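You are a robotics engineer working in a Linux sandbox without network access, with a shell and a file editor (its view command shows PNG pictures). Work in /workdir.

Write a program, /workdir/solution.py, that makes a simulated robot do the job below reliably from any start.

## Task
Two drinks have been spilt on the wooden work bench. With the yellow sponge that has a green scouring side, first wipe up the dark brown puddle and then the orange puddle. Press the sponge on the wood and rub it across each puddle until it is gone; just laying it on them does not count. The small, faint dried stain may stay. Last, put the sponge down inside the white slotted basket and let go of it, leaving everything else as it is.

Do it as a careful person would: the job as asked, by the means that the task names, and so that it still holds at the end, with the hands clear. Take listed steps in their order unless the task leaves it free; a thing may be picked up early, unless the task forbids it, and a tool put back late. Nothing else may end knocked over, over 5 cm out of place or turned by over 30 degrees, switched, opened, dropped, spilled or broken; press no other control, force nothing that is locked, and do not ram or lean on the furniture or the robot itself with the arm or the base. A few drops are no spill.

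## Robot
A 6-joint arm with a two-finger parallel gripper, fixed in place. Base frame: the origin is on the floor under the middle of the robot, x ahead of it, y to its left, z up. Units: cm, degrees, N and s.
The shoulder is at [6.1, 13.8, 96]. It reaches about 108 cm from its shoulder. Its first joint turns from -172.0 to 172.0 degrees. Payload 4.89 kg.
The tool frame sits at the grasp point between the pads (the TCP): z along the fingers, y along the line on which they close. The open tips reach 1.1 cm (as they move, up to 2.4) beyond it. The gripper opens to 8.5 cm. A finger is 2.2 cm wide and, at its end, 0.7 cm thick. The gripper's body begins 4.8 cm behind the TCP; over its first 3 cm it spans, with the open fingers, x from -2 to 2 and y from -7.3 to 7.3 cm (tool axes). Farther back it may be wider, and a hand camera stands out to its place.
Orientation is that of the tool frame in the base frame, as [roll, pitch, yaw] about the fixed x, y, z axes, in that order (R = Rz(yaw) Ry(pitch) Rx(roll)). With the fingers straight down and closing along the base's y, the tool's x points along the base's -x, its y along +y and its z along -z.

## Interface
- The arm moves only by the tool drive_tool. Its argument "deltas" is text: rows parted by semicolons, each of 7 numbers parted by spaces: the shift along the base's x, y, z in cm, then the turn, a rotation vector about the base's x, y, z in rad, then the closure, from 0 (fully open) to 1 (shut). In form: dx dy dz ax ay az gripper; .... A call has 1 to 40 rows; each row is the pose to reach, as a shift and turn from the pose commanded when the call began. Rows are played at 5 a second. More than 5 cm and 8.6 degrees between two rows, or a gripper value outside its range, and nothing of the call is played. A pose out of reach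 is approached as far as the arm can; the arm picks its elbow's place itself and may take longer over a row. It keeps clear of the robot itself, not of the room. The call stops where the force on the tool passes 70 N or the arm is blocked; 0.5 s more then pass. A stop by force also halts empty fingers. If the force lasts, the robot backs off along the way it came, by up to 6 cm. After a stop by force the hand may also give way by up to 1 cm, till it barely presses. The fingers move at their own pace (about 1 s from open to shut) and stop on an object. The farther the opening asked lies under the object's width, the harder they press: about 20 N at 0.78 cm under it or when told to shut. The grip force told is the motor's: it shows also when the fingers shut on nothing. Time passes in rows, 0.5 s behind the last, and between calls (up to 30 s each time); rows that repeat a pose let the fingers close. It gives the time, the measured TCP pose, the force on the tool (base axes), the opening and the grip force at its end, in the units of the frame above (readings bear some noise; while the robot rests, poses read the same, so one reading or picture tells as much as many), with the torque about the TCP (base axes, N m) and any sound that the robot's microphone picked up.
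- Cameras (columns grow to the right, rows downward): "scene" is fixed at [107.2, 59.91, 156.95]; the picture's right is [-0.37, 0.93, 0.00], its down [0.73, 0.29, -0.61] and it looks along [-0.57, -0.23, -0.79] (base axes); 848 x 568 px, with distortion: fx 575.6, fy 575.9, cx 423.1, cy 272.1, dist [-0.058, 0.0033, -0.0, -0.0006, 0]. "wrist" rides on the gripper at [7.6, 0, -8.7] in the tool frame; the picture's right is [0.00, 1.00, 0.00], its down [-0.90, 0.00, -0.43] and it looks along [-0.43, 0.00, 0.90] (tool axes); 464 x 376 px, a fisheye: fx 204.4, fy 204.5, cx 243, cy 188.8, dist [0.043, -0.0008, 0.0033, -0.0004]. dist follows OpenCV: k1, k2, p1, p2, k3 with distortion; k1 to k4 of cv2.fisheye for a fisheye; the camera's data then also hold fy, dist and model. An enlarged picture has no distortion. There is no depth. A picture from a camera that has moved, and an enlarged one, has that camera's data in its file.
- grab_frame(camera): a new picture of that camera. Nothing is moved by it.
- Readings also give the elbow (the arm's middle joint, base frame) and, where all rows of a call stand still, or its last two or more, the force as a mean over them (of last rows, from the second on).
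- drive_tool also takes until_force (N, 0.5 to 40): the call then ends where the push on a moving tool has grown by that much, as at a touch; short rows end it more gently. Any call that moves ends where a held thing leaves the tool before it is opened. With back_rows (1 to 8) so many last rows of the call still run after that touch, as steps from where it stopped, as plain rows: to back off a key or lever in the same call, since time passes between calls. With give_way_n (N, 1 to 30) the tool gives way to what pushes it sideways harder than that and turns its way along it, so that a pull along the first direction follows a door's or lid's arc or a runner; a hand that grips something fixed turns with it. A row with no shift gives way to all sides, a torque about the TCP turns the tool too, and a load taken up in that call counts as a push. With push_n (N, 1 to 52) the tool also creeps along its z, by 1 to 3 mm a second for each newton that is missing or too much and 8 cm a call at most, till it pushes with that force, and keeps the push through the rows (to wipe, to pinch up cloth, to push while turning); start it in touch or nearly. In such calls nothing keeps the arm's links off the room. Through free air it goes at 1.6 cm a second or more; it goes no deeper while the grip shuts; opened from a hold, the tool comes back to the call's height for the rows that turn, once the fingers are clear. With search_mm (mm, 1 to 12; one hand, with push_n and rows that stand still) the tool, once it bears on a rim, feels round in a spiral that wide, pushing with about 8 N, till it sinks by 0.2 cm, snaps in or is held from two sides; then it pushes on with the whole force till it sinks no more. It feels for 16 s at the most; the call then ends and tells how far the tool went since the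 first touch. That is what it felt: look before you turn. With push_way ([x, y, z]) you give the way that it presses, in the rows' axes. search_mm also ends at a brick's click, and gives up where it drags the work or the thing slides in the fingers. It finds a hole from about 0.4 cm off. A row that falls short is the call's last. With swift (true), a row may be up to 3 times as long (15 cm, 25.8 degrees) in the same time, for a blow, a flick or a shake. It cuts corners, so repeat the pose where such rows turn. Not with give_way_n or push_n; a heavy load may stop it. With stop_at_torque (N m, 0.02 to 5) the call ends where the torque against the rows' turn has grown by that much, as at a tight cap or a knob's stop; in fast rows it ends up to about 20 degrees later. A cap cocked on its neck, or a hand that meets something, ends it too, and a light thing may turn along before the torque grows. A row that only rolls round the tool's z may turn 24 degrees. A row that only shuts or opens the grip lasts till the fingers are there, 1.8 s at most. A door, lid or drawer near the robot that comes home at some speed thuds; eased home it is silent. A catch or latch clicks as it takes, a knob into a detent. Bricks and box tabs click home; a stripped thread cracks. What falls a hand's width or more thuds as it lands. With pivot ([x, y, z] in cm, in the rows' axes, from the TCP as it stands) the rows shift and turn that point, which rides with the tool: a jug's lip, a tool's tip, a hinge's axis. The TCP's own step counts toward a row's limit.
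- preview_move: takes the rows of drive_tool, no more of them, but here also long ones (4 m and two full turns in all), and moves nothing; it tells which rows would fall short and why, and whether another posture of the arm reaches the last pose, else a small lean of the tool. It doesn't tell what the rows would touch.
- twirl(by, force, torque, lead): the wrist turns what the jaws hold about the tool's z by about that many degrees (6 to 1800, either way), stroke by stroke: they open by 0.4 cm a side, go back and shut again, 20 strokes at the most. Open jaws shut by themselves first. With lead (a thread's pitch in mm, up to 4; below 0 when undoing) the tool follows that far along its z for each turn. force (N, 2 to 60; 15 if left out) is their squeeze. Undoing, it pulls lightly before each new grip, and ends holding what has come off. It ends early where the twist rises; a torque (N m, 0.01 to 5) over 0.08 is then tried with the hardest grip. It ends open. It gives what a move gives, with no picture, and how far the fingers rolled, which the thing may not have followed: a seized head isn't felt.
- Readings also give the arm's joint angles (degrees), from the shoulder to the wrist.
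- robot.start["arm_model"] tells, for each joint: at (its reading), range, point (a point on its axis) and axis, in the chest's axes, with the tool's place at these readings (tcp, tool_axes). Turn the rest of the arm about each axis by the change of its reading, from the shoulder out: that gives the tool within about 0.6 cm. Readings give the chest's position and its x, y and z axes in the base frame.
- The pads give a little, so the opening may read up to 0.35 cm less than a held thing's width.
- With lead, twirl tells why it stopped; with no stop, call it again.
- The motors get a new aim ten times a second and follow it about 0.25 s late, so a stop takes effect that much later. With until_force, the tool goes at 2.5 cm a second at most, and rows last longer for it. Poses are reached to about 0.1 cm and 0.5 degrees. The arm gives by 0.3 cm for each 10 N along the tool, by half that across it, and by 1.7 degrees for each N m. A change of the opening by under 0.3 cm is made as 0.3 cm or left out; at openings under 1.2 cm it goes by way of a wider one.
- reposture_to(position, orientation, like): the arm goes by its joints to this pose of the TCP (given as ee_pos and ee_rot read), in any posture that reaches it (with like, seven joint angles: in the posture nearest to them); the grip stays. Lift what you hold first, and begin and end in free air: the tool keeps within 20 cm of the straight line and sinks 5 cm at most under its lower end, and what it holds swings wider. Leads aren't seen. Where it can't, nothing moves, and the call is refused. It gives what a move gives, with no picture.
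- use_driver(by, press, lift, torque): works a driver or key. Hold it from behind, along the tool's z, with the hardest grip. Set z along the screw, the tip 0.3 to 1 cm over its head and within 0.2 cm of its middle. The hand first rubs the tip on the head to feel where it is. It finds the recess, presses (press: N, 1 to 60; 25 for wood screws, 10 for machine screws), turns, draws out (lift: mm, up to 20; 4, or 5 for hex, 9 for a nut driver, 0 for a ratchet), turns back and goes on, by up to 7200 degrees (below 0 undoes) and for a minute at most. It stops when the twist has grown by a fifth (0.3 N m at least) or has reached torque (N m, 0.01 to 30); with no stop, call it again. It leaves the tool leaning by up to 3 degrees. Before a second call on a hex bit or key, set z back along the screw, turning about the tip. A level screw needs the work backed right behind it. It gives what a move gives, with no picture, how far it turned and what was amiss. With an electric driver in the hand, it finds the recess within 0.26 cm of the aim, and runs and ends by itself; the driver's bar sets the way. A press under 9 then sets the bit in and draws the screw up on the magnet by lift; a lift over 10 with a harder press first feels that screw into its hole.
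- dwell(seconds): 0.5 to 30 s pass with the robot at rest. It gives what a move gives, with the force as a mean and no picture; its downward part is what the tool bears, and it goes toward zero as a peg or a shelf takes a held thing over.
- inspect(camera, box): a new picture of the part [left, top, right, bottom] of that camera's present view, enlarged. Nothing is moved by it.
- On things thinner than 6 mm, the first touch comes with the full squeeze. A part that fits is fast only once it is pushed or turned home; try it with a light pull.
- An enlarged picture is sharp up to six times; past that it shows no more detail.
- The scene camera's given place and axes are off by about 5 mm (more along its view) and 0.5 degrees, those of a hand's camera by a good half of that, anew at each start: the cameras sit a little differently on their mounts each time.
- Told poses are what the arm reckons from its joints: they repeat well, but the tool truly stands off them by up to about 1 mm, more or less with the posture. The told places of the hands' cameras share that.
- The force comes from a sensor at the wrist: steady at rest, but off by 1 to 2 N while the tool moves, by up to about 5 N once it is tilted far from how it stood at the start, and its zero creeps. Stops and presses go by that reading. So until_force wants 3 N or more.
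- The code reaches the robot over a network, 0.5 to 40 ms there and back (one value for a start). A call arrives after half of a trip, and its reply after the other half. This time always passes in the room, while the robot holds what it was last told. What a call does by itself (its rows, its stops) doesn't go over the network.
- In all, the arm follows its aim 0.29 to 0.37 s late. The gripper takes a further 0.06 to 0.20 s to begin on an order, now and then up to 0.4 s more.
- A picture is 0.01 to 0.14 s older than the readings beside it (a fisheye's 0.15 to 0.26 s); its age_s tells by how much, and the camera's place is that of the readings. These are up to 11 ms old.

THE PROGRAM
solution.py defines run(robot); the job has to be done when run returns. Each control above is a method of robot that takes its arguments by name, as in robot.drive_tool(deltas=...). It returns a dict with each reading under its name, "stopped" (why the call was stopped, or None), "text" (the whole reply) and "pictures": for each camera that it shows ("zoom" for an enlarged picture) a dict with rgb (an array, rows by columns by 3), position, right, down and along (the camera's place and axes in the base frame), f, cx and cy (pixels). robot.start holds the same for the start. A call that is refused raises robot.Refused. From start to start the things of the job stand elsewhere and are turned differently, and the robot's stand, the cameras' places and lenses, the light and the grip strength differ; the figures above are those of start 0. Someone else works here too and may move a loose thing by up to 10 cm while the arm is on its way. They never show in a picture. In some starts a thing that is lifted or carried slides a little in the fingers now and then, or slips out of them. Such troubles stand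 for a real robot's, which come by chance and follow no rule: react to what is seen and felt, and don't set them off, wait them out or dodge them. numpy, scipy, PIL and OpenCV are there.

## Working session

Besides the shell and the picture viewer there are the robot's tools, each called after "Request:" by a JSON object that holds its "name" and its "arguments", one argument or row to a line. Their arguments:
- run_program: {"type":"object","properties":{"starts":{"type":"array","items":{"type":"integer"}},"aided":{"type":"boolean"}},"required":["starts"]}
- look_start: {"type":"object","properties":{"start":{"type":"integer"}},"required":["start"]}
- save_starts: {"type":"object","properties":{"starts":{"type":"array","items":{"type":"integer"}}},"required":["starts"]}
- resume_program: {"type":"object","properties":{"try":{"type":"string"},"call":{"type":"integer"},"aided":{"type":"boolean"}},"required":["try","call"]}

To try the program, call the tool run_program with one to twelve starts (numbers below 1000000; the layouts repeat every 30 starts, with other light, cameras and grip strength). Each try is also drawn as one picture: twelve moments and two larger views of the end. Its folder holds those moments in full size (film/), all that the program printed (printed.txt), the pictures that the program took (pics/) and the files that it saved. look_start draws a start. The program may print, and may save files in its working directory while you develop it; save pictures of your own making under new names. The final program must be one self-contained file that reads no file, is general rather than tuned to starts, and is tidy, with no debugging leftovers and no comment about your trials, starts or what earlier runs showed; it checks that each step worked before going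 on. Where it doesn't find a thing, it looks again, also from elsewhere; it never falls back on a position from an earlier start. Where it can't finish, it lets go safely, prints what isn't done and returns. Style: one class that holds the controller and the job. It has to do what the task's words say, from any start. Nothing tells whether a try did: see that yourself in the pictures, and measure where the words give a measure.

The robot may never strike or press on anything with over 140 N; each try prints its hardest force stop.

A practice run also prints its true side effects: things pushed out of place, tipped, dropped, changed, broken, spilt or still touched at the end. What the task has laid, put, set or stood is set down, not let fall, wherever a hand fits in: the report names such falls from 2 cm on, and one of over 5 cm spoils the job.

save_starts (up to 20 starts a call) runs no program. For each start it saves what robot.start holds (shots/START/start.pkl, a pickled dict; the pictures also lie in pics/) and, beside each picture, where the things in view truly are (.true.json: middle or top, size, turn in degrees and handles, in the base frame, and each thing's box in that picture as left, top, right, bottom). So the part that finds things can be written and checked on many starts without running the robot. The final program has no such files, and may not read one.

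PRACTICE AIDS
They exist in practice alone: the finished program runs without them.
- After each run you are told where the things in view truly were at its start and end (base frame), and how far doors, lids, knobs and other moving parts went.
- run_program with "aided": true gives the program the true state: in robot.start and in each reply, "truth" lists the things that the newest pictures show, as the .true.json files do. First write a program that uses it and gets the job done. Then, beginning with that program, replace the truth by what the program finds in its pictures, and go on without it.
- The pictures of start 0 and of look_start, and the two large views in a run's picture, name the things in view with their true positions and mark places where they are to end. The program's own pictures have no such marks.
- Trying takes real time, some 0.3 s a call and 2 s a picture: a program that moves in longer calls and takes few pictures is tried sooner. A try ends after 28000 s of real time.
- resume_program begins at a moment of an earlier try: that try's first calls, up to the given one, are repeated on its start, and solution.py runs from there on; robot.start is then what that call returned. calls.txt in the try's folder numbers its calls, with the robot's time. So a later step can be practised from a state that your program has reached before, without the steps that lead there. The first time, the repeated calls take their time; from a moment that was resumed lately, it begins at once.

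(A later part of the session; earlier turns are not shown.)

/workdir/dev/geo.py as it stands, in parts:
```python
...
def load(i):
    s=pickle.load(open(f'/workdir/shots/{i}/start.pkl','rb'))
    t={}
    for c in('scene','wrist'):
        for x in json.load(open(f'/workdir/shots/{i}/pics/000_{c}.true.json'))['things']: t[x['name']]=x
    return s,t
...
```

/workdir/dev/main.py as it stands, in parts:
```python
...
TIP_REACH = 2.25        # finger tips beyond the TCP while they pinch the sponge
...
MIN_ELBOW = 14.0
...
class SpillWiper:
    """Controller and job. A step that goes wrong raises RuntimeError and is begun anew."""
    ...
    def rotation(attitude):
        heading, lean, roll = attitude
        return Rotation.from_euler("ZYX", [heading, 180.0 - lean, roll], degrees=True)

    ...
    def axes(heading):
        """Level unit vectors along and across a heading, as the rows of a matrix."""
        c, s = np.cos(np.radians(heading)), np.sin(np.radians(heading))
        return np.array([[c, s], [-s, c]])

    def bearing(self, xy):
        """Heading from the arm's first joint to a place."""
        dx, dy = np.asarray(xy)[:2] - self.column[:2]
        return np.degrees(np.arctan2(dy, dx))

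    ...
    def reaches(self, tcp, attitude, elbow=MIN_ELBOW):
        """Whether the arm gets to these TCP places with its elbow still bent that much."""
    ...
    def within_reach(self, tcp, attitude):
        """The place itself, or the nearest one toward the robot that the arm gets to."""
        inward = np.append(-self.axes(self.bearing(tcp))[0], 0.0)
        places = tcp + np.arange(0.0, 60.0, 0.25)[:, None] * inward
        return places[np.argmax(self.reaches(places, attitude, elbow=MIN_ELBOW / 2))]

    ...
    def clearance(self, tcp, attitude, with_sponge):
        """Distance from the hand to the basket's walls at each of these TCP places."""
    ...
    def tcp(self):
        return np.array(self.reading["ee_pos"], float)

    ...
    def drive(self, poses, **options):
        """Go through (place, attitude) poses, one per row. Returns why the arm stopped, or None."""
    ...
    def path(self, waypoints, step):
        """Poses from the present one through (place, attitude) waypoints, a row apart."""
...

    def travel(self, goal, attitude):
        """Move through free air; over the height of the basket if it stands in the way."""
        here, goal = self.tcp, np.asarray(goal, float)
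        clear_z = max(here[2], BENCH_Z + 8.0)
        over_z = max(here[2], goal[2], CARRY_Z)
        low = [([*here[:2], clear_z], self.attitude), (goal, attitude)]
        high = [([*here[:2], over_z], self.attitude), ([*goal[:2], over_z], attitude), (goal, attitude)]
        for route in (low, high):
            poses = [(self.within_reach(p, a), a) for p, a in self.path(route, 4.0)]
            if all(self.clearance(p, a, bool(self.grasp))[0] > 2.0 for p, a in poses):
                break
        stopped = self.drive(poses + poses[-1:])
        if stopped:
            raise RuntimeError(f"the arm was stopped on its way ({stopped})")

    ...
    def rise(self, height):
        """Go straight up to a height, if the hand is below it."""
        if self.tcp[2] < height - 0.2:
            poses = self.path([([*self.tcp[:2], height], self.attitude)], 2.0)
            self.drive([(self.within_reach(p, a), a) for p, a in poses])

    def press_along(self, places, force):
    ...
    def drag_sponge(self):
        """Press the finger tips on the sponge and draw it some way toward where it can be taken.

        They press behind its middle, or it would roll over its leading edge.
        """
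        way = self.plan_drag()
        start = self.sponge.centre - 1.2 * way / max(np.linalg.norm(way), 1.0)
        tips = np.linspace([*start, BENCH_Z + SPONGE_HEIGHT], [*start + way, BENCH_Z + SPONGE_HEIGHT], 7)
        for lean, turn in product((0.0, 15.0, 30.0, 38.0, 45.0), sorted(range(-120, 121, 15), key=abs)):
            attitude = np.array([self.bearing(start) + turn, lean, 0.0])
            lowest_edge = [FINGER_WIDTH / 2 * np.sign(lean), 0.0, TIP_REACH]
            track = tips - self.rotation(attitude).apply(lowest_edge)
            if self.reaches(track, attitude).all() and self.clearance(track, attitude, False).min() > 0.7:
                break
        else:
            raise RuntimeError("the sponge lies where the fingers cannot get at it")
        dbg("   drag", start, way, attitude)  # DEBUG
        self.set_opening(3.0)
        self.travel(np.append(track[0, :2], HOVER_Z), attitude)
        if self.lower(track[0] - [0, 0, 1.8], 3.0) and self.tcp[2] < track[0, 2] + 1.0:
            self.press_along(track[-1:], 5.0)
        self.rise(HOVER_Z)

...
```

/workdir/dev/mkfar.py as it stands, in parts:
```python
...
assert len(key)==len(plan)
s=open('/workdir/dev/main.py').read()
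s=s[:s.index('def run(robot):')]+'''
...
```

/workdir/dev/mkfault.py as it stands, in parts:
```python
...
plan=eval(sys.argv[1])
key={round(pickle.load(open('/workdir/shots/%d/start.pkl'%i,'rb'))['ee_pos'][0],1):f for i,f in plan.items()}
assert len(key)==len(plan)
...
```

```bash
cd /workdir && sed -n '/PLACED/,$p' runs/022_start28/dbg.txt | sed -n '40,120p' | cut -c1-150; grep -n -i "refus" runs/022_start28/calls.txt | head; tail -5 runs/022_start28/calls.txt | cut -c1-200
```

```text
      drive 11 ['until_force'] 142.7 [73.98, 53.88, 79.94] [-0.3, 0.6, 0.6] 3.82 7.3 stopped in row 11: the force on the tool changed by as much as wa
   touch True 1.77 [-0.3, 0.6, 0.6]
      drive 1 [] 144.2 [73.96, 53.88, 79.9] [0.0, 0.9, -1.1] 8.5 0.1 None []
      drive 5 [] 145.9 [73.92, 53.87, 89.47] [-0.2, 0.6, -0.5] 8.5 0.0 None []
      drive 6 [] 147.8 [78.06, 57.11, 100.81] [0.5, 0.2, -0.7] 8.5 0.1 None []
   option 0 [74.5 53.8] 38 [38. 15.  0.]
      drive 6 [] 149.7 [74.23, 53.57, 89.49] [0.2, 0.4, -0.4] 8.5 0.0 None []
   sponge (array([74.38, 53.76]), 37.9, 9.2, 6.3) z 89.49
      drive 3 [] 151.0 [74.17, 53.55, 89.49] [0.4, 0.5, -1.0] 8.5 0.1 None []
      drive 14 ['until_force'] 154.5 [74.07, 53.56, 82.78] [-0.1, 0.2, -0.2] 8.5 0.1 None []
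   sponge (array([74.25, 53.7 ]), 37.6, 9.3, 6.2) z 82.78
      drive 8 ['until_force'] 156.8 [74.14, 53.59, 79.19] [-0.1, 0.6, -0.5] 8.5 0.0 None []
   grasp [38. 15.  0.] True [0.15 0.03]
      drive 1 [] 159.4 [74.21, 53.61, 79.54] [-0.5, 0.0, 3.7] 3.67 6.1 None []
   seat -4.65 -0.17 width 6.16
      drive 2 [] 160.5 [74.18, 53.61, 82.16] [-0.1, 0.4, -1.0] 3.78 6.8 None []
   seat -4.98 -0.14 width 5.45
      drive 10 [] 163.2 [57.25, 70.46, 102.56] [0.0, -0.1, -0.7] 3.78 6.4 None []
   basket namespace(centre=array([43.91849192, 75.8224043 ]), yaw=np.float64(139.5), score=np.float32(1.2014487))
      drive 6 [] 165.3 [65.22, 64.0, 93.57] [0.0, 0.3, -1.1] 3.78 6.9 None []
   remains 24.0 105.8125
   seat -5.04 -0.21 width 5.38
   plan [137.  15.   0.] 4 missed 0.000 room 3.4
      drive 15 [] 169.2 [67.83, 60.53, 82.95] [0.1, -0.5, 0.7] 3.78 7.2 None []
      drive 9 ['until_force'] 171.6 [67.85, 60.57, 79.91] [0.0, -1.1, 2.2] 3.78 7.8 stopped in row 9: the force on the tool changed by as much as was 
   touch True 1.74 [0.0, -1.1, 2.2]
      drive 13 ['push_n', 'push_way'] 174.9 [67.73, 60.69, 79.31] [-3.2, 1.8, 6.1] 3.82 8.8 None []
      drive 16 ['push_n', 'push_way'] 178.8 [66.82, 57.83, 79.23] [-3.2, 1.9, 7.0] 3.82 8.6 None []
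      drive 16 ['push_n', 'push_way'] 182.6 [65.09, 55.86, 79.12] [-3.7, 2.9, 8.1] 3.82 9.4 None []
      drive 14 ['push_n', 'push_way'] 186.1 [62.96, 54.11, 79.13] [-4.0, 2.5, 8.1] 3.82 9.2 None []
      drive 13 ['push_n', 'push_way'] 189.4 [62.94, 54.17, 79.14] [-4.0, 2.3, 8.1] 3.82 9.0 None []
      drive 16 ['push_n', 'push_way'] 193.3 [65.07, 55.78, 79.14] [-3.7, 2.5, 7.6] 3.82 9.0 None []
      drive 16 ['push_n', 'push_way'] 197.2 [66.95, 57.8, 79.15] [-3.5, 2.4, 7.9] 3.82 9.3 None []
      drive 14 ['push_n', 'push_way'] 200.6 [67.8, 60.61, 79.12] [-3.8, 2.6, 7.7] 3.82 9.4 None []
      drive 2 [] 201.7 [67.92, 60.38, 82.63] [0.1, -1.0, -0.3] 3.78 6.8 None []
      drive 15 [] 205.4 [65.14, 64.0, 93.6] [0.1, -0.1, -1.1] 3.78 6.5 None []
   remains 24.0 0.0
   seat -4.98 -0.17 width 5.30
      drive 10 [] 208.1 [86.87, 45.06, 93.5] [0.0, 1.2, -0.7] 3.78 6.8 None []
   remains 24.0 88.625
   seat -4.98 -0.20 width 5.38
   plan [39. 15.  0.] 5 missed 0.000 room 4.0
      drive 6 [] 210.2 [84.36, 37.56, 83.0] [0.5, 0.8, -0.5] 3.78 7.1 None []
      drive 9 ['until_force'] 212.6 [84.4, 37.57, 79.9] [0.1, 0.4, 1.1] 3.78 7.5 stopped in row 9: the force on the tool changed by as much as was ask
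   touch True 1.73 [0.1, 0.4, 1.1]
      drive 9 ['push_n', 'push_way'] 215.0 [84.36, 37.55, 79.44] [2.6, 2.6, 4.0] 3.82 8.1 None []
      drive 10 ['push_n', 'push_way'] 217.7 [81.97, 38.83, 79.28] [3.5, 3.0, 6.0] 3.82 9.0 None []
      drive 12 ['push_n', 'push_way'] 220.8 [80.05, 40.61, 79.23] [4.0, 3.5, 5.6] 3.82 9.0 None []
      drive 12 ['push_n', 'push_way'] 223.9 [78.45, 42.5, 79.21] [3.8, 3.9, 6.1] 3.82 8.2 None []
      drive 8 ['push_n', 'push_way'] 226.2 [77.31, 44.98, 79.2] [4.3, 3.6, 6.3] 3.82 8.6 None []
      drive 7 ['push_n', 'push_way'] 228.2 [77.32, 44.86, 79.19] [3.9, 3.7, 6.1] 3.82 8.6 None []
      drive 12 ['push_n', 'push_way'] 231.3 [78.41, 42.51, 79.19] [4.0, 3.5, 6.4] 3.82 9.2 None []
      drive 12 ['push_n', 'push_way'] 234.4 [80.04, 40.59, 79.23] [3.7, 3.6, 5.9] 3.82 9.2 None []
      drive 10 ['push_n', 'push_way'] 237.1 [81.88, 38.85, 79.22] [4.0, 2.7, 6.0] 3.82 9.4 None []
      drive 10 ['push_n', 'push_way'] 239.8 [84.39, 37.5, 79.2] [3.5, 3.3, 6.4] 3.82 9.0 None []
      drive 2 [] 240.8 [84.26, 37.39, 82.61] [0.0, 0.4, -1.2] 3.78 6.8 None []
      drive 6 [] 242.7 [86.81, 45.02, 93.57] [0.7, 0.2, -1.3] 3.78 6.5 None []
   remains 24.0 0.0
   seat -4.97 -0.14 width 5.33
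      drive 12 [] 245.8 [57.39, 70.49, 102.56] [0.5, -0.2, -1.5] 3.78 6.5 None []
   basket namespace(centre=array([43.91849192, 75.8224043 ]), yaw=np.float64(140.0), score=np.float32(1.2294347))
      drive 7 [] 248.1 [43.77, 75.73, 91.53] [0.4, 0.4, -1.3] 3.78 6.8 None []
   basket namespace(centre=array([43.66676377, 75.51154592]), yaw=np.float64(141.0), score=np.float32(0.84748936))
   seat -5.02 -0.26 width 5.27
      drive 26 ['until_force'] 254.0 [43.84, 75.76, 80.36] [0.3, 0.1, 0.9] 3.78 7.7 stopped in row 26: the force on the tool changed by as much as was
   touch True 1.89 [0.3, 0.1, 0.9]
      drive 1 [] 255.5 [43.83, 75.74, 80.33] [0.2, 0.0, -0.8] 8.5 0.1 None []
      drive 5 [] 257.1 [43.8, 75.73, 89.51] [0.0, 0.0, -0.8] 8.5 0.0 None []
      drive 7 [] 259.2 [46.47, 80.89, 104.77] [0.3, 0.2, -0.3] 8.5 0.0 None []
   end [44.2 75.9] [43.9 75.8]
143 254.0 s drive_tool
144 255.5 s drive_tool
145 257.1 s drive_tool
146 259.2 s drive_tool
147 259.2 s grab_frame
```

```bash
cd /workdir && sed -n '/PLACED/,$p' runs/022_start19/dbg.txt | cut -c1-150 | head -30; cat runs/022_start19/printed.txt
```

```text
PLACED [90.8 64.2] r 106.4 pushed 14.0
      drive 13 [] 77.2 [76.81, 51.93, 106.71] [-0.1, 0.4, 0.3] 8.52 0.0 None []
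      drive 9 [] 79.9 [79.49, 55.1, 100.77] [-0.4, 0.0, 0.7] 8.52 0.1 None []
   option 0 [91.  63.8] 140 None
      drive 7 [] 82.0 [79.48, 55.1, 100.75] [0.2, 0.3, 0.7] 8.52 0.1 None []
      drive 7 [] 84.2 [79.38, 55.13, 100.73] [0.0, 0.3, 0.3] 8.52 0.0 None []
   option 0 [90.9 63.8] 141 None
      drive 7 [] 86.3 [79.5, 55.21, 100.74] [-0.2, 0.2, 0.0] 8.52 0.0 None []
      drive 7 [] 88.4 [79.6, 55.27, 100.75] [0.5, 1.0, 0.1] 8.52 0.0 None []
   option 0 [90.9 63.7] 141 None
      drive 7 [] 90.6 [79.6, 55.19, 100.77] [0.1, 1.0, 0.2] 8.52 0.0 None []
      drive 7 [] 92.7 [79.5, 55.19, 100.72] [0.1, 1.1, 0.6] 8.52 0.1 None []
   option 0 [91.  63.8] 141 None
      drive 7 [] 94.8 [79.5, 55.16, 100.82] [0.2, 0.6, 0.2] 8.52 0.0 None []
      drive 7 [] 97.0 [79.38, 55.1, 100.71] [0.0, 0.9, -0.3] 8.52 0.1 None []
   option 0 [91.  63.8] 141 None
      drive 7 [] 99.1 [79.41, 55.07, 100.76] [-0.4, 0.9, 0.7] 8.52 0.0 None []
      drive 7 [] 101.2 [79.48, 55.11, 100.69] [-0.2, 0.6, 0.4] 8.52 0.0 None []
   option 0 [91.  63.7] 141 None
      drive 7 [] 103.3 [79.42, 55.13, 100.78] [0.4, 0.8, 0.3] 8.52 0.1 None []
      drive 7 [] 105.5 [79.48, 55.08, 100.8] [-0.2, 0.9, 0.3] 8.52 0.1 None []
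   option 0 [91.  63.8] 141 None
      drive 7 [] 107.6 [79.37, 55.09, 100.73] [-0.3, 0.5, 0.4] 8.52 0.1 None []
      drive 1 [] 108.7 [79.33, 55.07, 101.5] [0.0, 0.8, 0.4] 8.52 0.0 None []
Trying again: the sponge lies where the fingers cannot get at it.
Trying again: the sponge lies where the fingers cannot get at it.
Trying again: the sponge lies where the fingers cannot get at it.
Trying again: the sponge lies where the fingers cannot get at it.
Trying again: the sponge lies where the fingers cannot get at it.
Trying again: the sponge lies where the fingers cannot get at it.
Giving up: the sponge lies where the fingers cannot get at it.
Not done: wipe up the brown puddle; wipe up the orange puddle; put the sponge in the basket.
```

```bash
cd /workdir && python3 - <<'E'
s=open('dev/main.py').read()
s=s.replace('''    def travel(self, goal, attitude):
''','''    def reachable_path(self, waypoints, step):
        """The same, drawn in toward the robot wherever the arm would fall short."""
        return self.path([(self.within_reach(p, a), a) for p, a in self.path(waypoints, step)], step)

    def travel(self, goal, attitude):
''')
s=s.replace('''            poses = [(self.within_reach(p, a), a) for p, a in self.path(route, 4.0)]
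''','''            poses = self.reachable_path(route, 4.0)
''')
s=s.replace('''            poses = self.path([([*self.tcp[:2], height], self.attitude)], 2.0)
            self.drive([(self.within_reach(p, a), a) for p, a in poses])
''','''            self.drive(self.reachable_path([([*self.tcp[:2], height], self.attitude)], 2.0))
''')
open('dev/main.py','w').write(s)
E
python3 - <<'E'
import sys,pickle,numpy as np
sys.path.insert(0,'/workdir/dev')
from main import *
class R: pass
r=R(); r.start=pickle.load(open('/workdir/shots/19/start.pkl','rb'))
w=SpillWiper(r)
c=np.array([91,63.8]); way=-6*w.axes(w.bearing(c))[0]
for rad in (104,105,106,107,108,109,110,111,112):
  c=w.column[:2]+rad*w.axes(35)[0]; way=-6*w.axes(35)[0]
  out=[]
  for off in (1.2,0.5,0,-1):
    for el in (14,7):
      start=c-off*way/6
      tips=np.linspace([*start,79.2],[*start+way,79.2],7)
      ok=[]
      for lean,turn in product((0.,15.,30.,38.,45.),sorted(range(-120,121,15),key=abs)):
        att=np.array([w.bearing(start)+turn,lean,0.])
        track=tips-w.rotation(att).apply([1.1*np.sign(lean),0,TIP_REACH])
        if w.reaches(track,att,elbow=el).all(): ok.append((lean,turn))
      out.append((off,el,ok[0] if ok else None))
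  print(rad,out)
E
```

```text
104 [(1.2, 14, (38.0, 0)), (1.2, 7, (38.0, 0)), (0.5, 14, (38.0, 0)), (0.5, 7, (38.0, 0)), (0, 14, (38.0, 0)), (0, 7, (38.0, 0)), (-1, 14, (38.0, 0)), (-1, 7, (30.0, 0))]
105 [(1.2, 14, (45.0, 0)), (1.2, 7, (45.0, 0)), (0.5, 14, (45.0, 0)), (0.5, 7, (38.0, 0)), (0, 14, (38.0, 0)), (0, 7, (38.0, 0)), (-1, 14, (38.0, 0)), (-1, 7, (38.0, 0))]
106 [(1.2, 14, None), (1.2, 7, (45.0, 0)), (0.5, 14, (45.0, 0)), (0.5, 7, (45.0, 0)), (0, 14, (45.0, 0)), (0, 7, (45.0, 0)), (-1, 14, (38.0, 0)), (-1, 7, (38.0, 0))]
107 [(1.2, 14, None), (1.2, 7, None), (0.5, 14, None), (0.5, 7, None), (0, 14, None), (0, 7, (45.0, 0)), (-1, 14, (45.0, 0)), (-1, 7, (45.0, 0))]
108 [(1.2, 14, None), (1.2, 7, None), (0.5, 14, None), (0.5, 7, None), (0, 14, None), (0, 7, None), (-1, 14, None), (-1, 7, (45.0, 0))]
109 [(1.2, 14, None), (1.2, 7, None), (0.5, 14, None), (0.5, 7, None), (0, 14, None), (0, 7, None), (-1, 14, None), (-1, 7, None)]
110 [(1.2, 14, None), (1.2, 7, None), (0.5, 14, None), (0.5, 7, None), (0, 14, None), (0, 7, None), (-1, 14, None), (-1, 7, None)]
111 [(1.2, 14, None), (1.2, 7, None), (0.5, 14, None), (0.5, 7, None), (0, 14, None), (0, 7, None), (-1, 14, None), (-1, 7, None)]
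112 [(1.2, 14, None), (1.2, 7, None), (0.5, 14, None), (0.5, 7, None), (0, 14, None), (0, 7, None), (-1, 14, None), (-1, 7, None)]
```

```bash
cd /workdir && python3 - <<'E'
s=open('dev/main.py').read()
old='''            if self.reaches(track, attitude).all() and self.clearance(track, attitude, False).min() > 0.7:
                break
'''
new='''            if self.reaches(track, attitude, MIN_ELBOW / 2).all() and self.clearance(track, attitude, False).min() > 0.7:
                break
'''
assert old in s
new='''            reached = self.reaches(track, attitude, elbow=MIN_ELBOW / 2).all()
            if reached and self.clearance(track, attitude, False).min() > 0.7:
                break
'''
s=s.replace(old,new)
open('dev/main.py','w').write(s)
E
python3 dev/mkfar.py "{28:(24,22,80),19:(25,23,-75)}"; for n in 3 5; do echo == $n; sed -n '/PLACED/,$p' runs/022_start$n/dbg.txt | cut -c1-130 | head -22; done
```

```text
== 3
PLACED [83.8 66.9] r 102.7 pushed 8.0
      drive 16 [] 50.7 [72.37, 53.59, 106.65] [-0.1, -0.2, 0.1] 8.52 0.0 None []
      drive 8 [] 53.2 [75.72, 59.75, 100.73] [-0.3, -0.4, 0.3] 8.52 0.0 None []
   option 0 [83.8 66.7] 168 [-12.  38. -12.]
      drive 11 [] 56.2 [82.91, 66.64, 89.53] [-0.8, -1.1, 0.3] 8.52 0.1 None []
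   sponge (array([83.71, 66.77]), 168.4, 9.4, 6.3) z 89.53
      drive 3 [] 57.5 [82.93, 66.62, 89.54] [-0.8, -1.1, 0.3] 8.52 0.0 None []
      drive 15 ['until_force'] 61.2 [82.86, 66.7, 82.45] [-0.8, -1.1, 0.2] 8.52 0.0 None []
      drive 8 ['until_force'] 63.5 [82.95, 66.65, 78.88] [-0.7, -1.0, 0.5] 8.52 0.1 None []
   grasp [-12.  38. -12.] False [0.72 0.27]
      drive 1 [] 65.0 [82.92, 66.68, 79.17] [-2.2, -1.4, 3.9] 3.96 8.4 None []
   seat -3.65 0.37 width 6.53
      drive 2 [] 66.1 [82.92, 66.71, 81.91] [-0.7, -1.2, -0.2] 3.92 6.3 None []
      drive 12 [] 69.2 [59.97, 45.6, 104.95] [-1.0, -0.1, 0.3] 3.92 6.2 None []
      drive 10 [] 71.9 [81.23, 44.51, 84.0] [-1.2, -0.6, 0.4] 3.92 6.1 None []
      drive 12 ['until_force'] 74.9 [81.27, 44.52, 79.51] [-1.1, -0.3, 2.2] 3.92 7.2 stopped in row 12: the force on the tool chan
   touch True 1.77 [-1.1, -0.3, 2.2]
      drive 1 [] 76.4 [81.28, 44.53, 79.44] [-1.2, -0.7, -0.1] 8.52 0.0 None []
      drive 6 [] 78.3 [81.25, 44.51, 89.5] [-1.3, -0.4, -0.2] 8.52 0.1 None []
      drive 7 [] 80.4 [85.06, 47.11, 100.75] [-0.3, -0.2, 0.1] 8.52 0.1 None []
   option 0 [82.  45.1] 33 [33. 15.  0.]
      drive 5 [] 82.2 [81.69, 44.92, 89.54] [-0.4, 0.2, 0.4] 8.52 0.0 None []
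== 5
PLACED [73.8 76.6] r 102.3 pushed 7.0
      drive 16 [] 74.2 [65.32, 62.74, 106.67] [-0.1, -0.4, -0.2] 8.51 0.0 None []
      drive 8 [] 76.7 [67.23, 68.69, 100.82] [0.2, 0.0, -0.4] 8.51 0.1 None []
   option 0 [73.9 76.1] 180 [ 0. 38. -8.]
      drive 11 [] 79.6 [73.14, 75.91, 89.45] [0.1, 0.4, -0.4] 8.51 0.1 None []
   sponge (array([73.27, 76.19]), 180.0, 9.5, 6.2) z 89.45
      drive 3 [] 80.9 [72.47, 76.05, 89.52] [1.0, -0.1, -1.1] 8.51 0.0 None []
      drive 15 ['until_force'] 84.5 [72.58, 76.13, 82.4] [0.7, 0.3, -0.8] 8.51 0.1 None []
      drive 8 ['until_force'] 86.8 [72.4, 76.12, 78.87] [0.6, 0.6, -0.5] 8.51 0.0 None []
   grasp [ 0. 38. -4.] False [0.87 0.07]
      drive 1 [] 88.5 [72.35, 76.12, 79.16] [-1.2, 0.5, 4.0] 3.93 8.5 None []
   seat -3.71 -0.11 width 6.00
      drive 2 [] 89.6 [72.4, 76.08, 81.81] [0.6, 0.1, -1.0] 3.83 6.9 None []
      drive 16 [] 93.5 [55.48, 51.45, 104.86] [0.6, 0.4, -0.7] 3.83 6.6 None []
      drive 10 [] 96.2 [75.41, 53.57, 83.95] [0.2, 0.1, -0.4] 3.83 5.8 None []
      drive 12 ['until_force'] 99.1 [75.41, 53.59, 79.55] [0.4, 0.3, 1.0] 3.89 7.6 stopped in row 12: the force on the tool change
   touch True 1.77 [0.4, 0.3, 1.0]
      drive 1 [] 100.6 [75.4, 53.59, 79.45] [1.0, 0.1, -0.5] 8.51 0.0 None []
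      drive 6 [] 102.4 [75.35, 53.58, 89.49] [0.6, 0.0, -0.3] 8.51 0.1 None []
      drive 6 [] 104.3 [78.65, 56.15, 100.8] [0.6, 0.3, -0.6] 8.51 0.0 None []
   option 0 [76.5 54.2] 39 [39. 15.  0.]
      drive 5 [] 106.0 [76.28, 53.98, 89.51] [0.3, 0.4, -0.4] 8.51 0.0 None []
```

Request:
{"name": "run_program", "arguments": {
  "starts": [28,19],
  "aided": true
}}

```text
start 28: the program ran to its end; ended at 240 s after 133 calls; force stops 0; side effects: none; picture: runs/023_start28/film.png
truly, at the start (base frame, cm): sponge middle [74.9, 74.4, 77.6]; white basket top [43.9, 76.2, 76.3], turned -37.0 degrees; slotted basket middle [43.9, 76.2, 80.5], turned -40.0 degrees
truly, at the end (base frame, cm): sponge middle [44.3, 76.1, 78.0]; white basket top [43.9, 76.2, 76.3], turned -37.0 degrees; slotted basket middle [43.9, 76.2, 80.5], turned -40.0 degrees; handkerchief middle [58.4, 98.6, 77.9], its own corners [[40.8, 97.1, 77.9], [60.0, 81.3, 78.0], [75.6, 100.6, 77.9], [57.1, 116.0, 78.1]], 100% lying open; table ironing board middle [50.7, 105.1, 76.9], turned -40.0 degrees; left bench drawer middle [44.9, 84.4, 64.5], slid to 0.0 (shut 0.0, open 32.0); iron heat dial middle [45.1, 119.6, 90.9], turned to 0.0 degrees (shut 0.0, open 270.0); iron middle [44.9, 119.8, 92.1], turned -49.0 degrees
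truly, parts that move: left bench drawer slides from 0 (shut) to 320 (open) mm: 0 at the start, 0 to 0 on the way, 0 at the end; right bench drawer slides from 0 (shut) to 320 (open) mm: 0 at the start, 0 to 0 on the way, 0 at the end; disc player play key slides from 0 (shut) to 2 (open) mm: -0 at the start, -0 to -0 on the way, -0 at the end; disc player skip key slides from 0 (shut) to 2 (open) mm: -0 at the start, -0 to -0 on the way, -0 at the end; disc player open catch slides from 0 (shut) to 6 (open) mm: -0 at the start, -0 to -0 on the way, -0 at the end; disc player lid turns from 0 (shut) to 100 (open) degrees: 0.1 at the start, 0.1 to 0.1 on the way, 0.1 at the end; iron heat dial turns from 0 (shut) to 270 (open) degrees: 0 at the start, 0 to 0 on the way, 0 at the end
Both puddles are wiped up and the sponge lies in the basket.

start 19: the program ran to its end; ended at 255 s after 147 calls; force stops 0; side effects: none; picture: runs/023_start19/film.png
truly, at the start (base frame, cm): sponge middle [84.9, 56.2, 77.6]; white basket top [56.6, 66.6, 76.3], turned -44.0 degrees; slotted basket middle [56.6, 66.6, 80.5], turned -47.0 degrees
truly, at the end (base frame, cm): sponge middle [57.0, 66.4, 78.0]; white basket top [56.6, 66.6, 76.3], turned -44.0 degrees; slotted basket middle [56.6, 66.6, 80.5], turned -47.0 degrees; handkerchief middle [73.8, 87.1, 77.9], its own corners [[56.2, 87.7, 77.9], [73.2, 69.7, 78.0], [91.1, 86.9, 77.9], [74.6, 104.5, 78.1]], 100% lying open; table ironing board middle [66.9, 94.5, 76.9], turned -47.0 degrees; iron middle [63.0, 109.8, 92.1], turned -56.0 degrees
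truly, parts that move: right bench drawer slides from 0 (shut) to 320 (open) mm: 0 at the start, 0 to 0 on the way, 0 at the end; left bench drawer slides from 0 (shut) to 320 (open) mm: 0 at the start, 0 to 0 on the way, 0 at the end; disc player play key slides from 0 (shut) to 2 (open) mm: -0 at the start, -0 to -0 on the way, -0 at the end; disc player skip key slides from 0 (shut) to 2 (open) mm: -0 at the start, -0 to -0 on the way, -0 at the end; disc player open catch slides from 0 (shut) to 6 (open) mm: -0 at the start, -0 to -0 on the way, -0 at the end; disc player lid turns from 0 (shut) to 100 (open) degrees: 0.1 at the start, 0.1 to 0.1 on the way, 0.1 at the end; iron heat dial turns from 0 (shut) to 270 (open) degrees: 0 at the start, 0 to 0 on the way, 0 at the end
Both puddles are wiped up and the sponge lies in the basket.
```

```bash
cd /workdir && python3 dev/mkfault.py "{2:'beside',7:'beside',13:'beside',21:'beside',24:'high',26:'basket',22:'tumble',25:'moved'}"
```

```text
Traceback (most recent call last):
  File "/workdir/dev/mkfault.py", line 4, in <module>
    assert len(key)==len(plan)
           ^^^^^^^^^^^^^^^^^^^
AssertionError
```

Request:
{"name": "run_program", "arguments": {
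  "starts": [2,7,13,21,24,26,22,25],
  "aided": true
}}

```text
start 2: the program ran to its end; ended at 202 s after 118 calls; force stops 0; side effects: none; picture: runs/024_start2/film.png
truly, at the start (base frame, cm): sponge middle [59.4, 49.3, 77.6]; white basket top [38.9, 76.4, 76.3], turned -36.0 degrees
truly, at the end (base frame, cm): sponge middle [39.5, 76.3, 78.0]; white basket top [38.9, 76.4, 76.3], turned -36.0 degrees; slotted basket middle [38.9, 76.4, 80.5], turned -39.0 degrees; handkerchief middle [52.9, 99.2, 77.9], its own corners [[35.4, 97.2, 77.9], [54.9, 81.8, 78.0], [70.1, 101.4, 77.9], [51.2, 116.5, 78.1]], 100% lying open; table ironing board middle [45.0, 105.5, 76.9], turned -39.0 degrees; left bench drawer middle [39.7, 84.6, 64.5], slid to 0.0 (shut 0.0, open 32.0); iron heat dial middle [39.2, 119.8, 90.9], turned to 0.0 degrees (shut 0.0, open 270.0); iron middle [38.9, 120.0, 92.1], turned -47.0 degrees
truly, parts that move: right bench drawer slides from 0 (shut) to 320 (open) mm: 0 at the start, 0 to 0 on the way, 0 at the end; left bench drawer slides from 0 (shut) to 320 (open) mm: 0 at the start, 0 to 0 on the way, 0 at the end; disc player play key slides from 0 (shut) to 2 (open) mm: -0 at the start, -0 to -0 on the way, -0 at the end; disc player skip key slides from 0 (shut) to 2 (open) mm: -0 at the start, -0 to -0 on the way, -0 at the end; disc player open catch slides from 0 (shut) to 6 (open) mm: -0 at the start, -0 to -0 on the way, -0 at the end; disc player lid turns from 0 (shut) to 100 (open) degrees: 0.1 at the start, 0.1 to 0.1 on the way, 0.1 at the end; iron heat dial turns from 0 (shut) to 270 (open) degrees: 0 at the start, 0 to 0 on the way, 0 at the end
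Both puddles are wiped up and the sponge lies in the basket.

start 7: the program ran to its end; ended at 209 s after 118 calls; force stops 0; side effects: none; picture: runs/024_start7/film.png
truly, at the start (base frame, cm): sponge middle [66.1, 40.6, 77.6]; white basket top [43.5, 73.1, 76.3], turned -41.0 degrees
truly, at the end (base frame, cm): sponge middle [44.2, 73.0, 78.0]; white basket top [43.5, 73.1, 76.3], turned -41.0 degrees; slotted basket middle [43.5, 73.1, 80.5], turned -44.0 degrees; handkerchief middle [59.5, 94.5, 77.9], its own corners [[41.8, 94.2, 77.9], [59.9, 77.1, 78.0], [76.8, 95.3, 77.9], [59.3, 112.0, 78.1]], 100% lying open; table ironing board middle [52.2, 101.5, 76.9], turned -44.0 degrees; iron heat dial middle [47.7, 116.4, 90.9], turned to 0.0 degrees (shut 0.0, open 270.0); iron middle [47.4, 116.6, 92.1], turned -52.0 degrees
truly, parts that move: right bench drawer slides from 0 (shut) to 320 (open) mm: 0 at the start, 0 to 0 on the way, 0 at the end; left bench drawer slides from 0 (shut) to 320 (open) mm: 0 at the start, 0 to 0 on the way, 0 at the end; disc player play key slides from 0 (shut) to 2 (open) mm: -0 at the start, -0 to -0 on the way, -0 at the end; disc player skip key slides from 0 (shut) to 2 (open) mm: -0 at the start, -0 to -0 on the way, -0 at the end; disc player open catch slides from 0 (shut) to 6 (open) mm: -0 at the start, -0 to -0 on the way, -0 at the end; disc player lid turns from 0 (shut) to 100 (open) degrees: 0.1 at the start, 0.1 to 0.1 on the way, 0.1 at the end; iron heat dial turns from 0 (shut) to 270 (open) degrees: 0 at the start, 0 to 0 on the way, 0 at the end
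Both puddles are wiped up and the sponge lies in the basket.

start 13: the program ran to its end; ended at 203 s after 118 calls; force stops 0; side effects: none; picture: runs/024_start13/film.png
truly, at the start (base frame, cm): sponge middle [83.1, 50.9, 77.6]; white basket top [56.4, 60.6, 76.3], turned -48.0 degrees; slotted basket middle [56.4, 60.6, 80.5], turned -51.0 degrees
truly, at the end (base frame, cm): sponge middle [57.1, 60.1, 78.0]; white basket top [56.4, 60.6, 76.3], turned -48.0 degrees; slotted basket middle [56.4, 60.6, 80.5], turned -51.0 degrees; handkerchief middle [74.7, 80.0, 77.9], its own corners [[57.2, 81.7, 77.9], [73.1, 62.7, 78.0], [92.0, 78.7, 77.9], [76.6, 97.4, 78.1]], 100% lying open; table ironing board middle [68.3, 87.8, 76.9], turned -51.0 degrees; left bench drawer middle [58.9, 68.4, 64.5], slid to 0.0 (shut 0.0, open 32.0); iron heat dial middle [65.5, 103.1, 90.9], turned to 0.0 degrees (shut 0.0, open 270.0); iron middle [65.3, 103.3, 92.1], turned -59.0 degrees
truly, parts that move: left bench drawer slides from 0 (shut) to 320 (open) mm: 0 at the start, 0 to 0 on the way, 0 at the end; right bench drawer slides from 0 (shut) to 320 (open) mm: 0 at the start, 0 to 0 on the way, 0 at the end; disc player play key slides from 0 (shut) to 2 (open) mm: -0 at the start, -0 to -0 on the way, -0 at the end; disc player skip key slides from 0 (shut) to 2 (open) mm: -0 at the start, -0 to -0 on the way, -0 at the end; disc player open catch slides from 0 (shut) to 6 (open) mm: -0 at the start, -0 to -0 on the way, -0 at the end; disc player lid turns from 0 (shut) to 100 (open) degrees: 0.1 at the start, 0.1 to 0.1 on the way, 0.1 at the end; iron heat dial turns from 0 (shut) to 270 (open) degrees: 0 at the start, 0 to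 0 on the way, 0 at the end
Both puddles are wiped up and the sponge lies in the basket.

start 21: the program ran to its end; ended at 193 s after 106 calls; force stops 0; side effects: none; picture: runs/024_start21/film.png
truly, at the start (base frame, cm): sponge middle [75.6, 68.5, 77.6]; white basket top [45.2, 67.5, 76.3], turned -42.0 degrees; slotted basket middle [45.2, 67.5, 80.5], turned -45.0 degrees
truly, at the end (base frame, cm): sponge middle [45.5, 67.9, 78.0]; white basket top [45.2, 67.5, 76.3], turned -42.0 degrees; slotted basket middle [45.2, 67.5, 80.5], turned -45.0 degrees; handkerchief middle [61.6, 88.6, 77.9], its own corners [[44.0, 88.7, 77.9], [61.7, 71.2, 78.0], [78.9, 89.0, 77.9], [61.9, 106.1, 78.1]], 100% lying open; table ironing board middle [54.6, 95.8, 76.9], turned -45.0 degrees; iron heat dial middle [50.3, 110.7, 90.9], turned to 0.0 degrees (shut 0.0, open 270.0); iron middle [50.1, 110.9, 92.1], turned -54.0 degrees
truly, parts that move: right bench drawer slides from 0 (shut) to 320 (open) mm: 0 at the start, 0 to 0 on the way, 0 at the end; left bench drawer slides from 0 (shut) to 320 (open) mm: 0 at the start, 0 to 0 on the way, 0 at the end; disc player play key slides from 0 (shut) to 2 (open) mm: -0 at the start, -0 to -0 on the way, -0 at the end; disc player skip key slides from 0 (shut) to 2 (open) mm: -0 at the start, -0 to -0 on the way, -0 at the end; disc player open catch slides from 0 (shut) to 6 (open) mm: -0 at the start, -0 to -0 on the way, -0 at the end; disc player lid turns from 0 (shut) to 100 (open) degrees: 0.1 at the start, 0.1 to 0.1 on the way, 0.1 at the end; iron heat dial turns from 0 (shut) to 270 (open) degrees: 0 at the start, 0 to 0 on the way, 0 at the end
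Both puddles are wiped up and the sponge lies in the basket.

start 24: the program ran to its end; ended at 190 s after 105 calls; force stops 0; side effects: none; picture: runs/024_start24/film.png
truly, at the start (base frame, cm): sponge middle [60.6, 40.0, 77.6]; white basket top [38.2, 70.5, 76.3], turned -39.0 degrees
truly, at the end (base frame, cm): sponge middle [38.5, 70.4, 78.0]; white basket top [38.2, 70.5, 76.3], turned -39.0 degrees; slotted basket middle [38.2, 70.5, 80.5], turned -42.0 degrees; handkerchief middle [53.4, 92.5, 77.9], its own corners [[35.8, 91.5, 77.9], [54.5, 75.1, 78.0], [70.6, 93.9, 77.9], [52.6, 109.9, 78.1]], 100% lying open; table ironing board middle [45.9, 99.2, 76.9], turned -42.0 degrees; iron heat dial middle [40.8, 113.9, 90.9], turned to 0.0 degrees (shut 0.0, open 270.0); iron middle [40.5, 114.1, 92.1], turned -50.0 degrees
truly, parts that move: right bench drawer slides from 0 (shut) to 320 (open) mm: 0 at the start, 0 to 0 on the way, 0 at the end; left bench drawer slides from 0 (shut) to 320 (open) mm: 0 at the start, 0 to 0 on the way, 0 at the end; disc player play key slides from 0 (shut) to 2 (open) mm: -0 at the start, -0 to -0 on the way, -0 at the end; disc player skip key slides from 0 (shut) to 2 (open) mm: -0 at the start, -0 to -0 on the way, -0 at the end; disc player open catch slides from 0 (shut) to 6 (open) mm: -0 at the start, -0 to -0 on the way, -0 at the end; disc player lid turns from 0 (shut) to 100 (open) degrees: 0.1 at the start, 0.1 to 0.1 on the way, 0.1 at the end; iron heat dial turns from 0 (shut) to 270 (open) degrees: 0 at the start, 0 to 0 on the way, 0 at the end
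Both puddles are wiped up and the sponge lies in the basket.

start 26: the program ran to its end; ended at 187 s after 103 calls; force stops 0; side effects: none; picture: runs/024_start26/film.png
truly, at the start (base frame, cm): sponge middle [84.9, 56.4, 77.6]; white basket top [53.2, 59.8, 76.3], turned -48.0 degrees
truly, at the end (base frame, cm): sponge middle [53.4, 59.6, 78.0]; white basket top [53.2, 59.8, 76.3], turned -48.0 degrees; slotted basket middle [53.2, 59.8, 80.5], turned -51.0 degrees; handkerchief middle [71.7, 79.1, 77.9], its own corners [[54.2, 80.9, 77.9], [70.0, 61.7, 78.0], [89.0, 77.7, 77.9], [73.7, 96.4, 78.1]], 100% lying open; table ironing board middle [65.4, 86.9, 76.9], turned -51.0 degrees; left bench drawer middle [55.8, 67.6, 64.5], slid to 0.0 (shut 0.0, open 32.0); iron heat dial middle [62.7, 102.2, 90.9], turned to 0.0 degrees (shut 0.0, open 270.0); iron middle [62.5, 102.5, 92.1], turned -59.0 degrees
truly, parts that move: left bench drawer slides from 0 (shut) to 320 (open) mm: 0 at the start, 0 to 0 on the way, 0 at the end; right bench drawer slides from 0 (shut) to 320 (open) mm: 0 at the start, 0 to 0 on the way, 0 at the end; disc player play key slides from 0 (shut) to 2 (open) mm: -0 at the start, -0 to -0 on the way, -0 at the end; disc player skip key slides from 0 (shut) to 2 (open) mm: -0 at the start, -0 to -0 on the way, -0 at the end; disc player open catch slides from 0 (shut) to 6 (open) mm: -0 at the start, -0 to -0 on the way, -0 at the end; disc player lid turns from 0 (shut) to 100 (open) degrees: 0.1 at the start, 0.1 to 0.1 on the way, 0.1 at the end; iron heat dial turns from 0 (shut) to 270 (open) degrees: 0 at the start, 0 to 0 on the way, 0 at the end
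Both puddles are wiped up and the sponge lies in the basket.

start 22: the program ran to its end; ended at 190 s after 105 calls; force stops 0; side effects: none; picture: runs/024_start22/film.png
truly, at the start (base frame, cm): sponge middle [62.8, 74.3, 77.6]; white basket top [35.4, 74.1, 76.3], turned -36.0 degrees
truly, at the end (base frame, cm): sponge middle [35.7, 74.0, 78.0]; white basket top [35.4, 74.1, 76.3], turned -36.0 degrees; slotted basket middle [35.4, 74.1, 80.5], turned -39.0 degrees; handkerchief middle [49.5, 96.8, 77.9], its own corners [[31.9, 94.9, 77.9], [51.4, 79.5, 78.0], [66.6, 99.0, 77.9], [47.8, 114.2, 78.1]], 100% lying open; table ironing board middle [41.6, 103.1, 76.9], turned -39.0 degrees; iron heat dial middle [35.8, 117.5, 90.9], turned to 0.0 degrees (shut 0.0, open 270.0); iron middle [35.5, 117.7, 92.1], turned -47.0 degrees
truly, parts that move: right bench drawer slides from 0 (shut) to 320 (open) mm: 0 at the start, 0 to 0 on the way, 0 at the end; left bench drawer slides from 0 (shut) to 320 (open) mm: 0 at the start, 0 to 0 on the way, 0 at the end; disc player play key slides from 0 (shut) to 2 (open) mm: -0 at the start, -0 to -0 on the way, -0 at the end; disc player skip key slides from 0 (shut) to 2 (open) mm: -0 at the start, -0 to -0 on the way, -0 at the end; disc player open catch slides from 0 (shut) to 6 (open) mm: -0 at the start, -0 to -0 on the way, -0 at the end; disc player lid turns from 0 (shut) to 100 (open) degrees: 0.1 at the start, 0.1 to 0.1 on the way, 0.1 at the end; iron heat dial turns from 0 (shut) to 270 (open) degrees: 0 at the start, 0 to 0 on the way, 0 at the end
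Both puddles are wiped up and the sponge lies in the basket.

start 25: the program ran to its end; ended at 188 s after 104 calls; force stops 0; side effects: none; picture: runs/024_start25/film.png
truly, at the start (base frame, cm): sponge middle [69.5, 35.9, 77.6]; white basket top [45.9, 64.1, 76.3], turned -42.0 degrees
truly, at the end (base frame, cm): sponge middle [46.3, 64.0, 78.0]; white basket top [45.9, 64.1, 76.3], turned -42.0 degrees; slotted basket middle [45.9, 64.1, 80.5], turned -45.0 degrees; handkerchief middle [62.2, 85.3, 77.9], its own corners [[44.6, 85.2, 77.9], [62.4, 67.8, 78.0], [79.5, 85.7, 77.9], [62.3, 102.7, 78.1]], 100% lying open; table ironing board middle [55.1, 92.4, 76.9], turned -45.0 degrees; iron heat dial middle [50.8, 107.3, 90.9], turned to 0.0 degrees (shut 0.0, open 270.0); iron middle [50.5, 107.5, 92.1], turned -53.0 degrees
truly, parts that move: right bench drawer slides from 0 (shut) to 320 (open) mm: 0 at the start, 0 to 0 on the way, 0 at the end; disc player play key slides from 0 (shut) to 2 (open) mm: -0 at the start, -0 to -0 on the way, -0 at the end; disc player skip key slides from 0 (shut) to 2 (open) mm: -0 at the start, -0 to -0 on the way, -0 at the end; disc player open catch slides from 0 (shut) to 6 (open) mm: -0 at the start, -0 to -0 on the way, -0 at the end; disc player lid turns from 0 (shut) to 100 (open) degrees: 0.1 at the start, 0.1 to 0.1 on the way, 0.1 at the end; iron heat dial turns from 0 (shut) to 270 (open) degrees: 0 at the start, 0 to 0 on the way, 0 at the end
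Both puddles are wiped up and the sponge lies in the basket.
```

```bash
cd /workdir && sed -i "s/\['ee_pos'\]\[0\],1)/['ee_pos'][0],2)/" dev/mkfault.py && python3 dev/mkfault.py "{2:'beside',7:'beside',13:'beside',21:'beside',24:'high',26:'basket',22:'tumble',25:'moved'}"; echo rc=$?; grep -n "^KEY\|^class Faulty" solution.py; python3 - <<'E'
import pickle
print({i:pickle.load(open('/workdir/shots/%d/start.pkl'%i,'rb'))['ee_pos'][0] for i in (2,7,13,21,24,26,22,25)})
E
```

```text
rc=0
841:KEY={31.14: 'beside', 56.08: 'beside', 41.95: 'beside', 37.74: 'beside', 54.97: 'high', 41.99: 'basket', 25.82: 'tumble', 13.83: 'moved'}
842:class Faulty(SpillWiper):
{2: 31.14, 7: 56.08, 13: 41.95, 21: 37.74, 24: 54.97, 26: 41.99, 22: 25.82, 25: 13.83}
```

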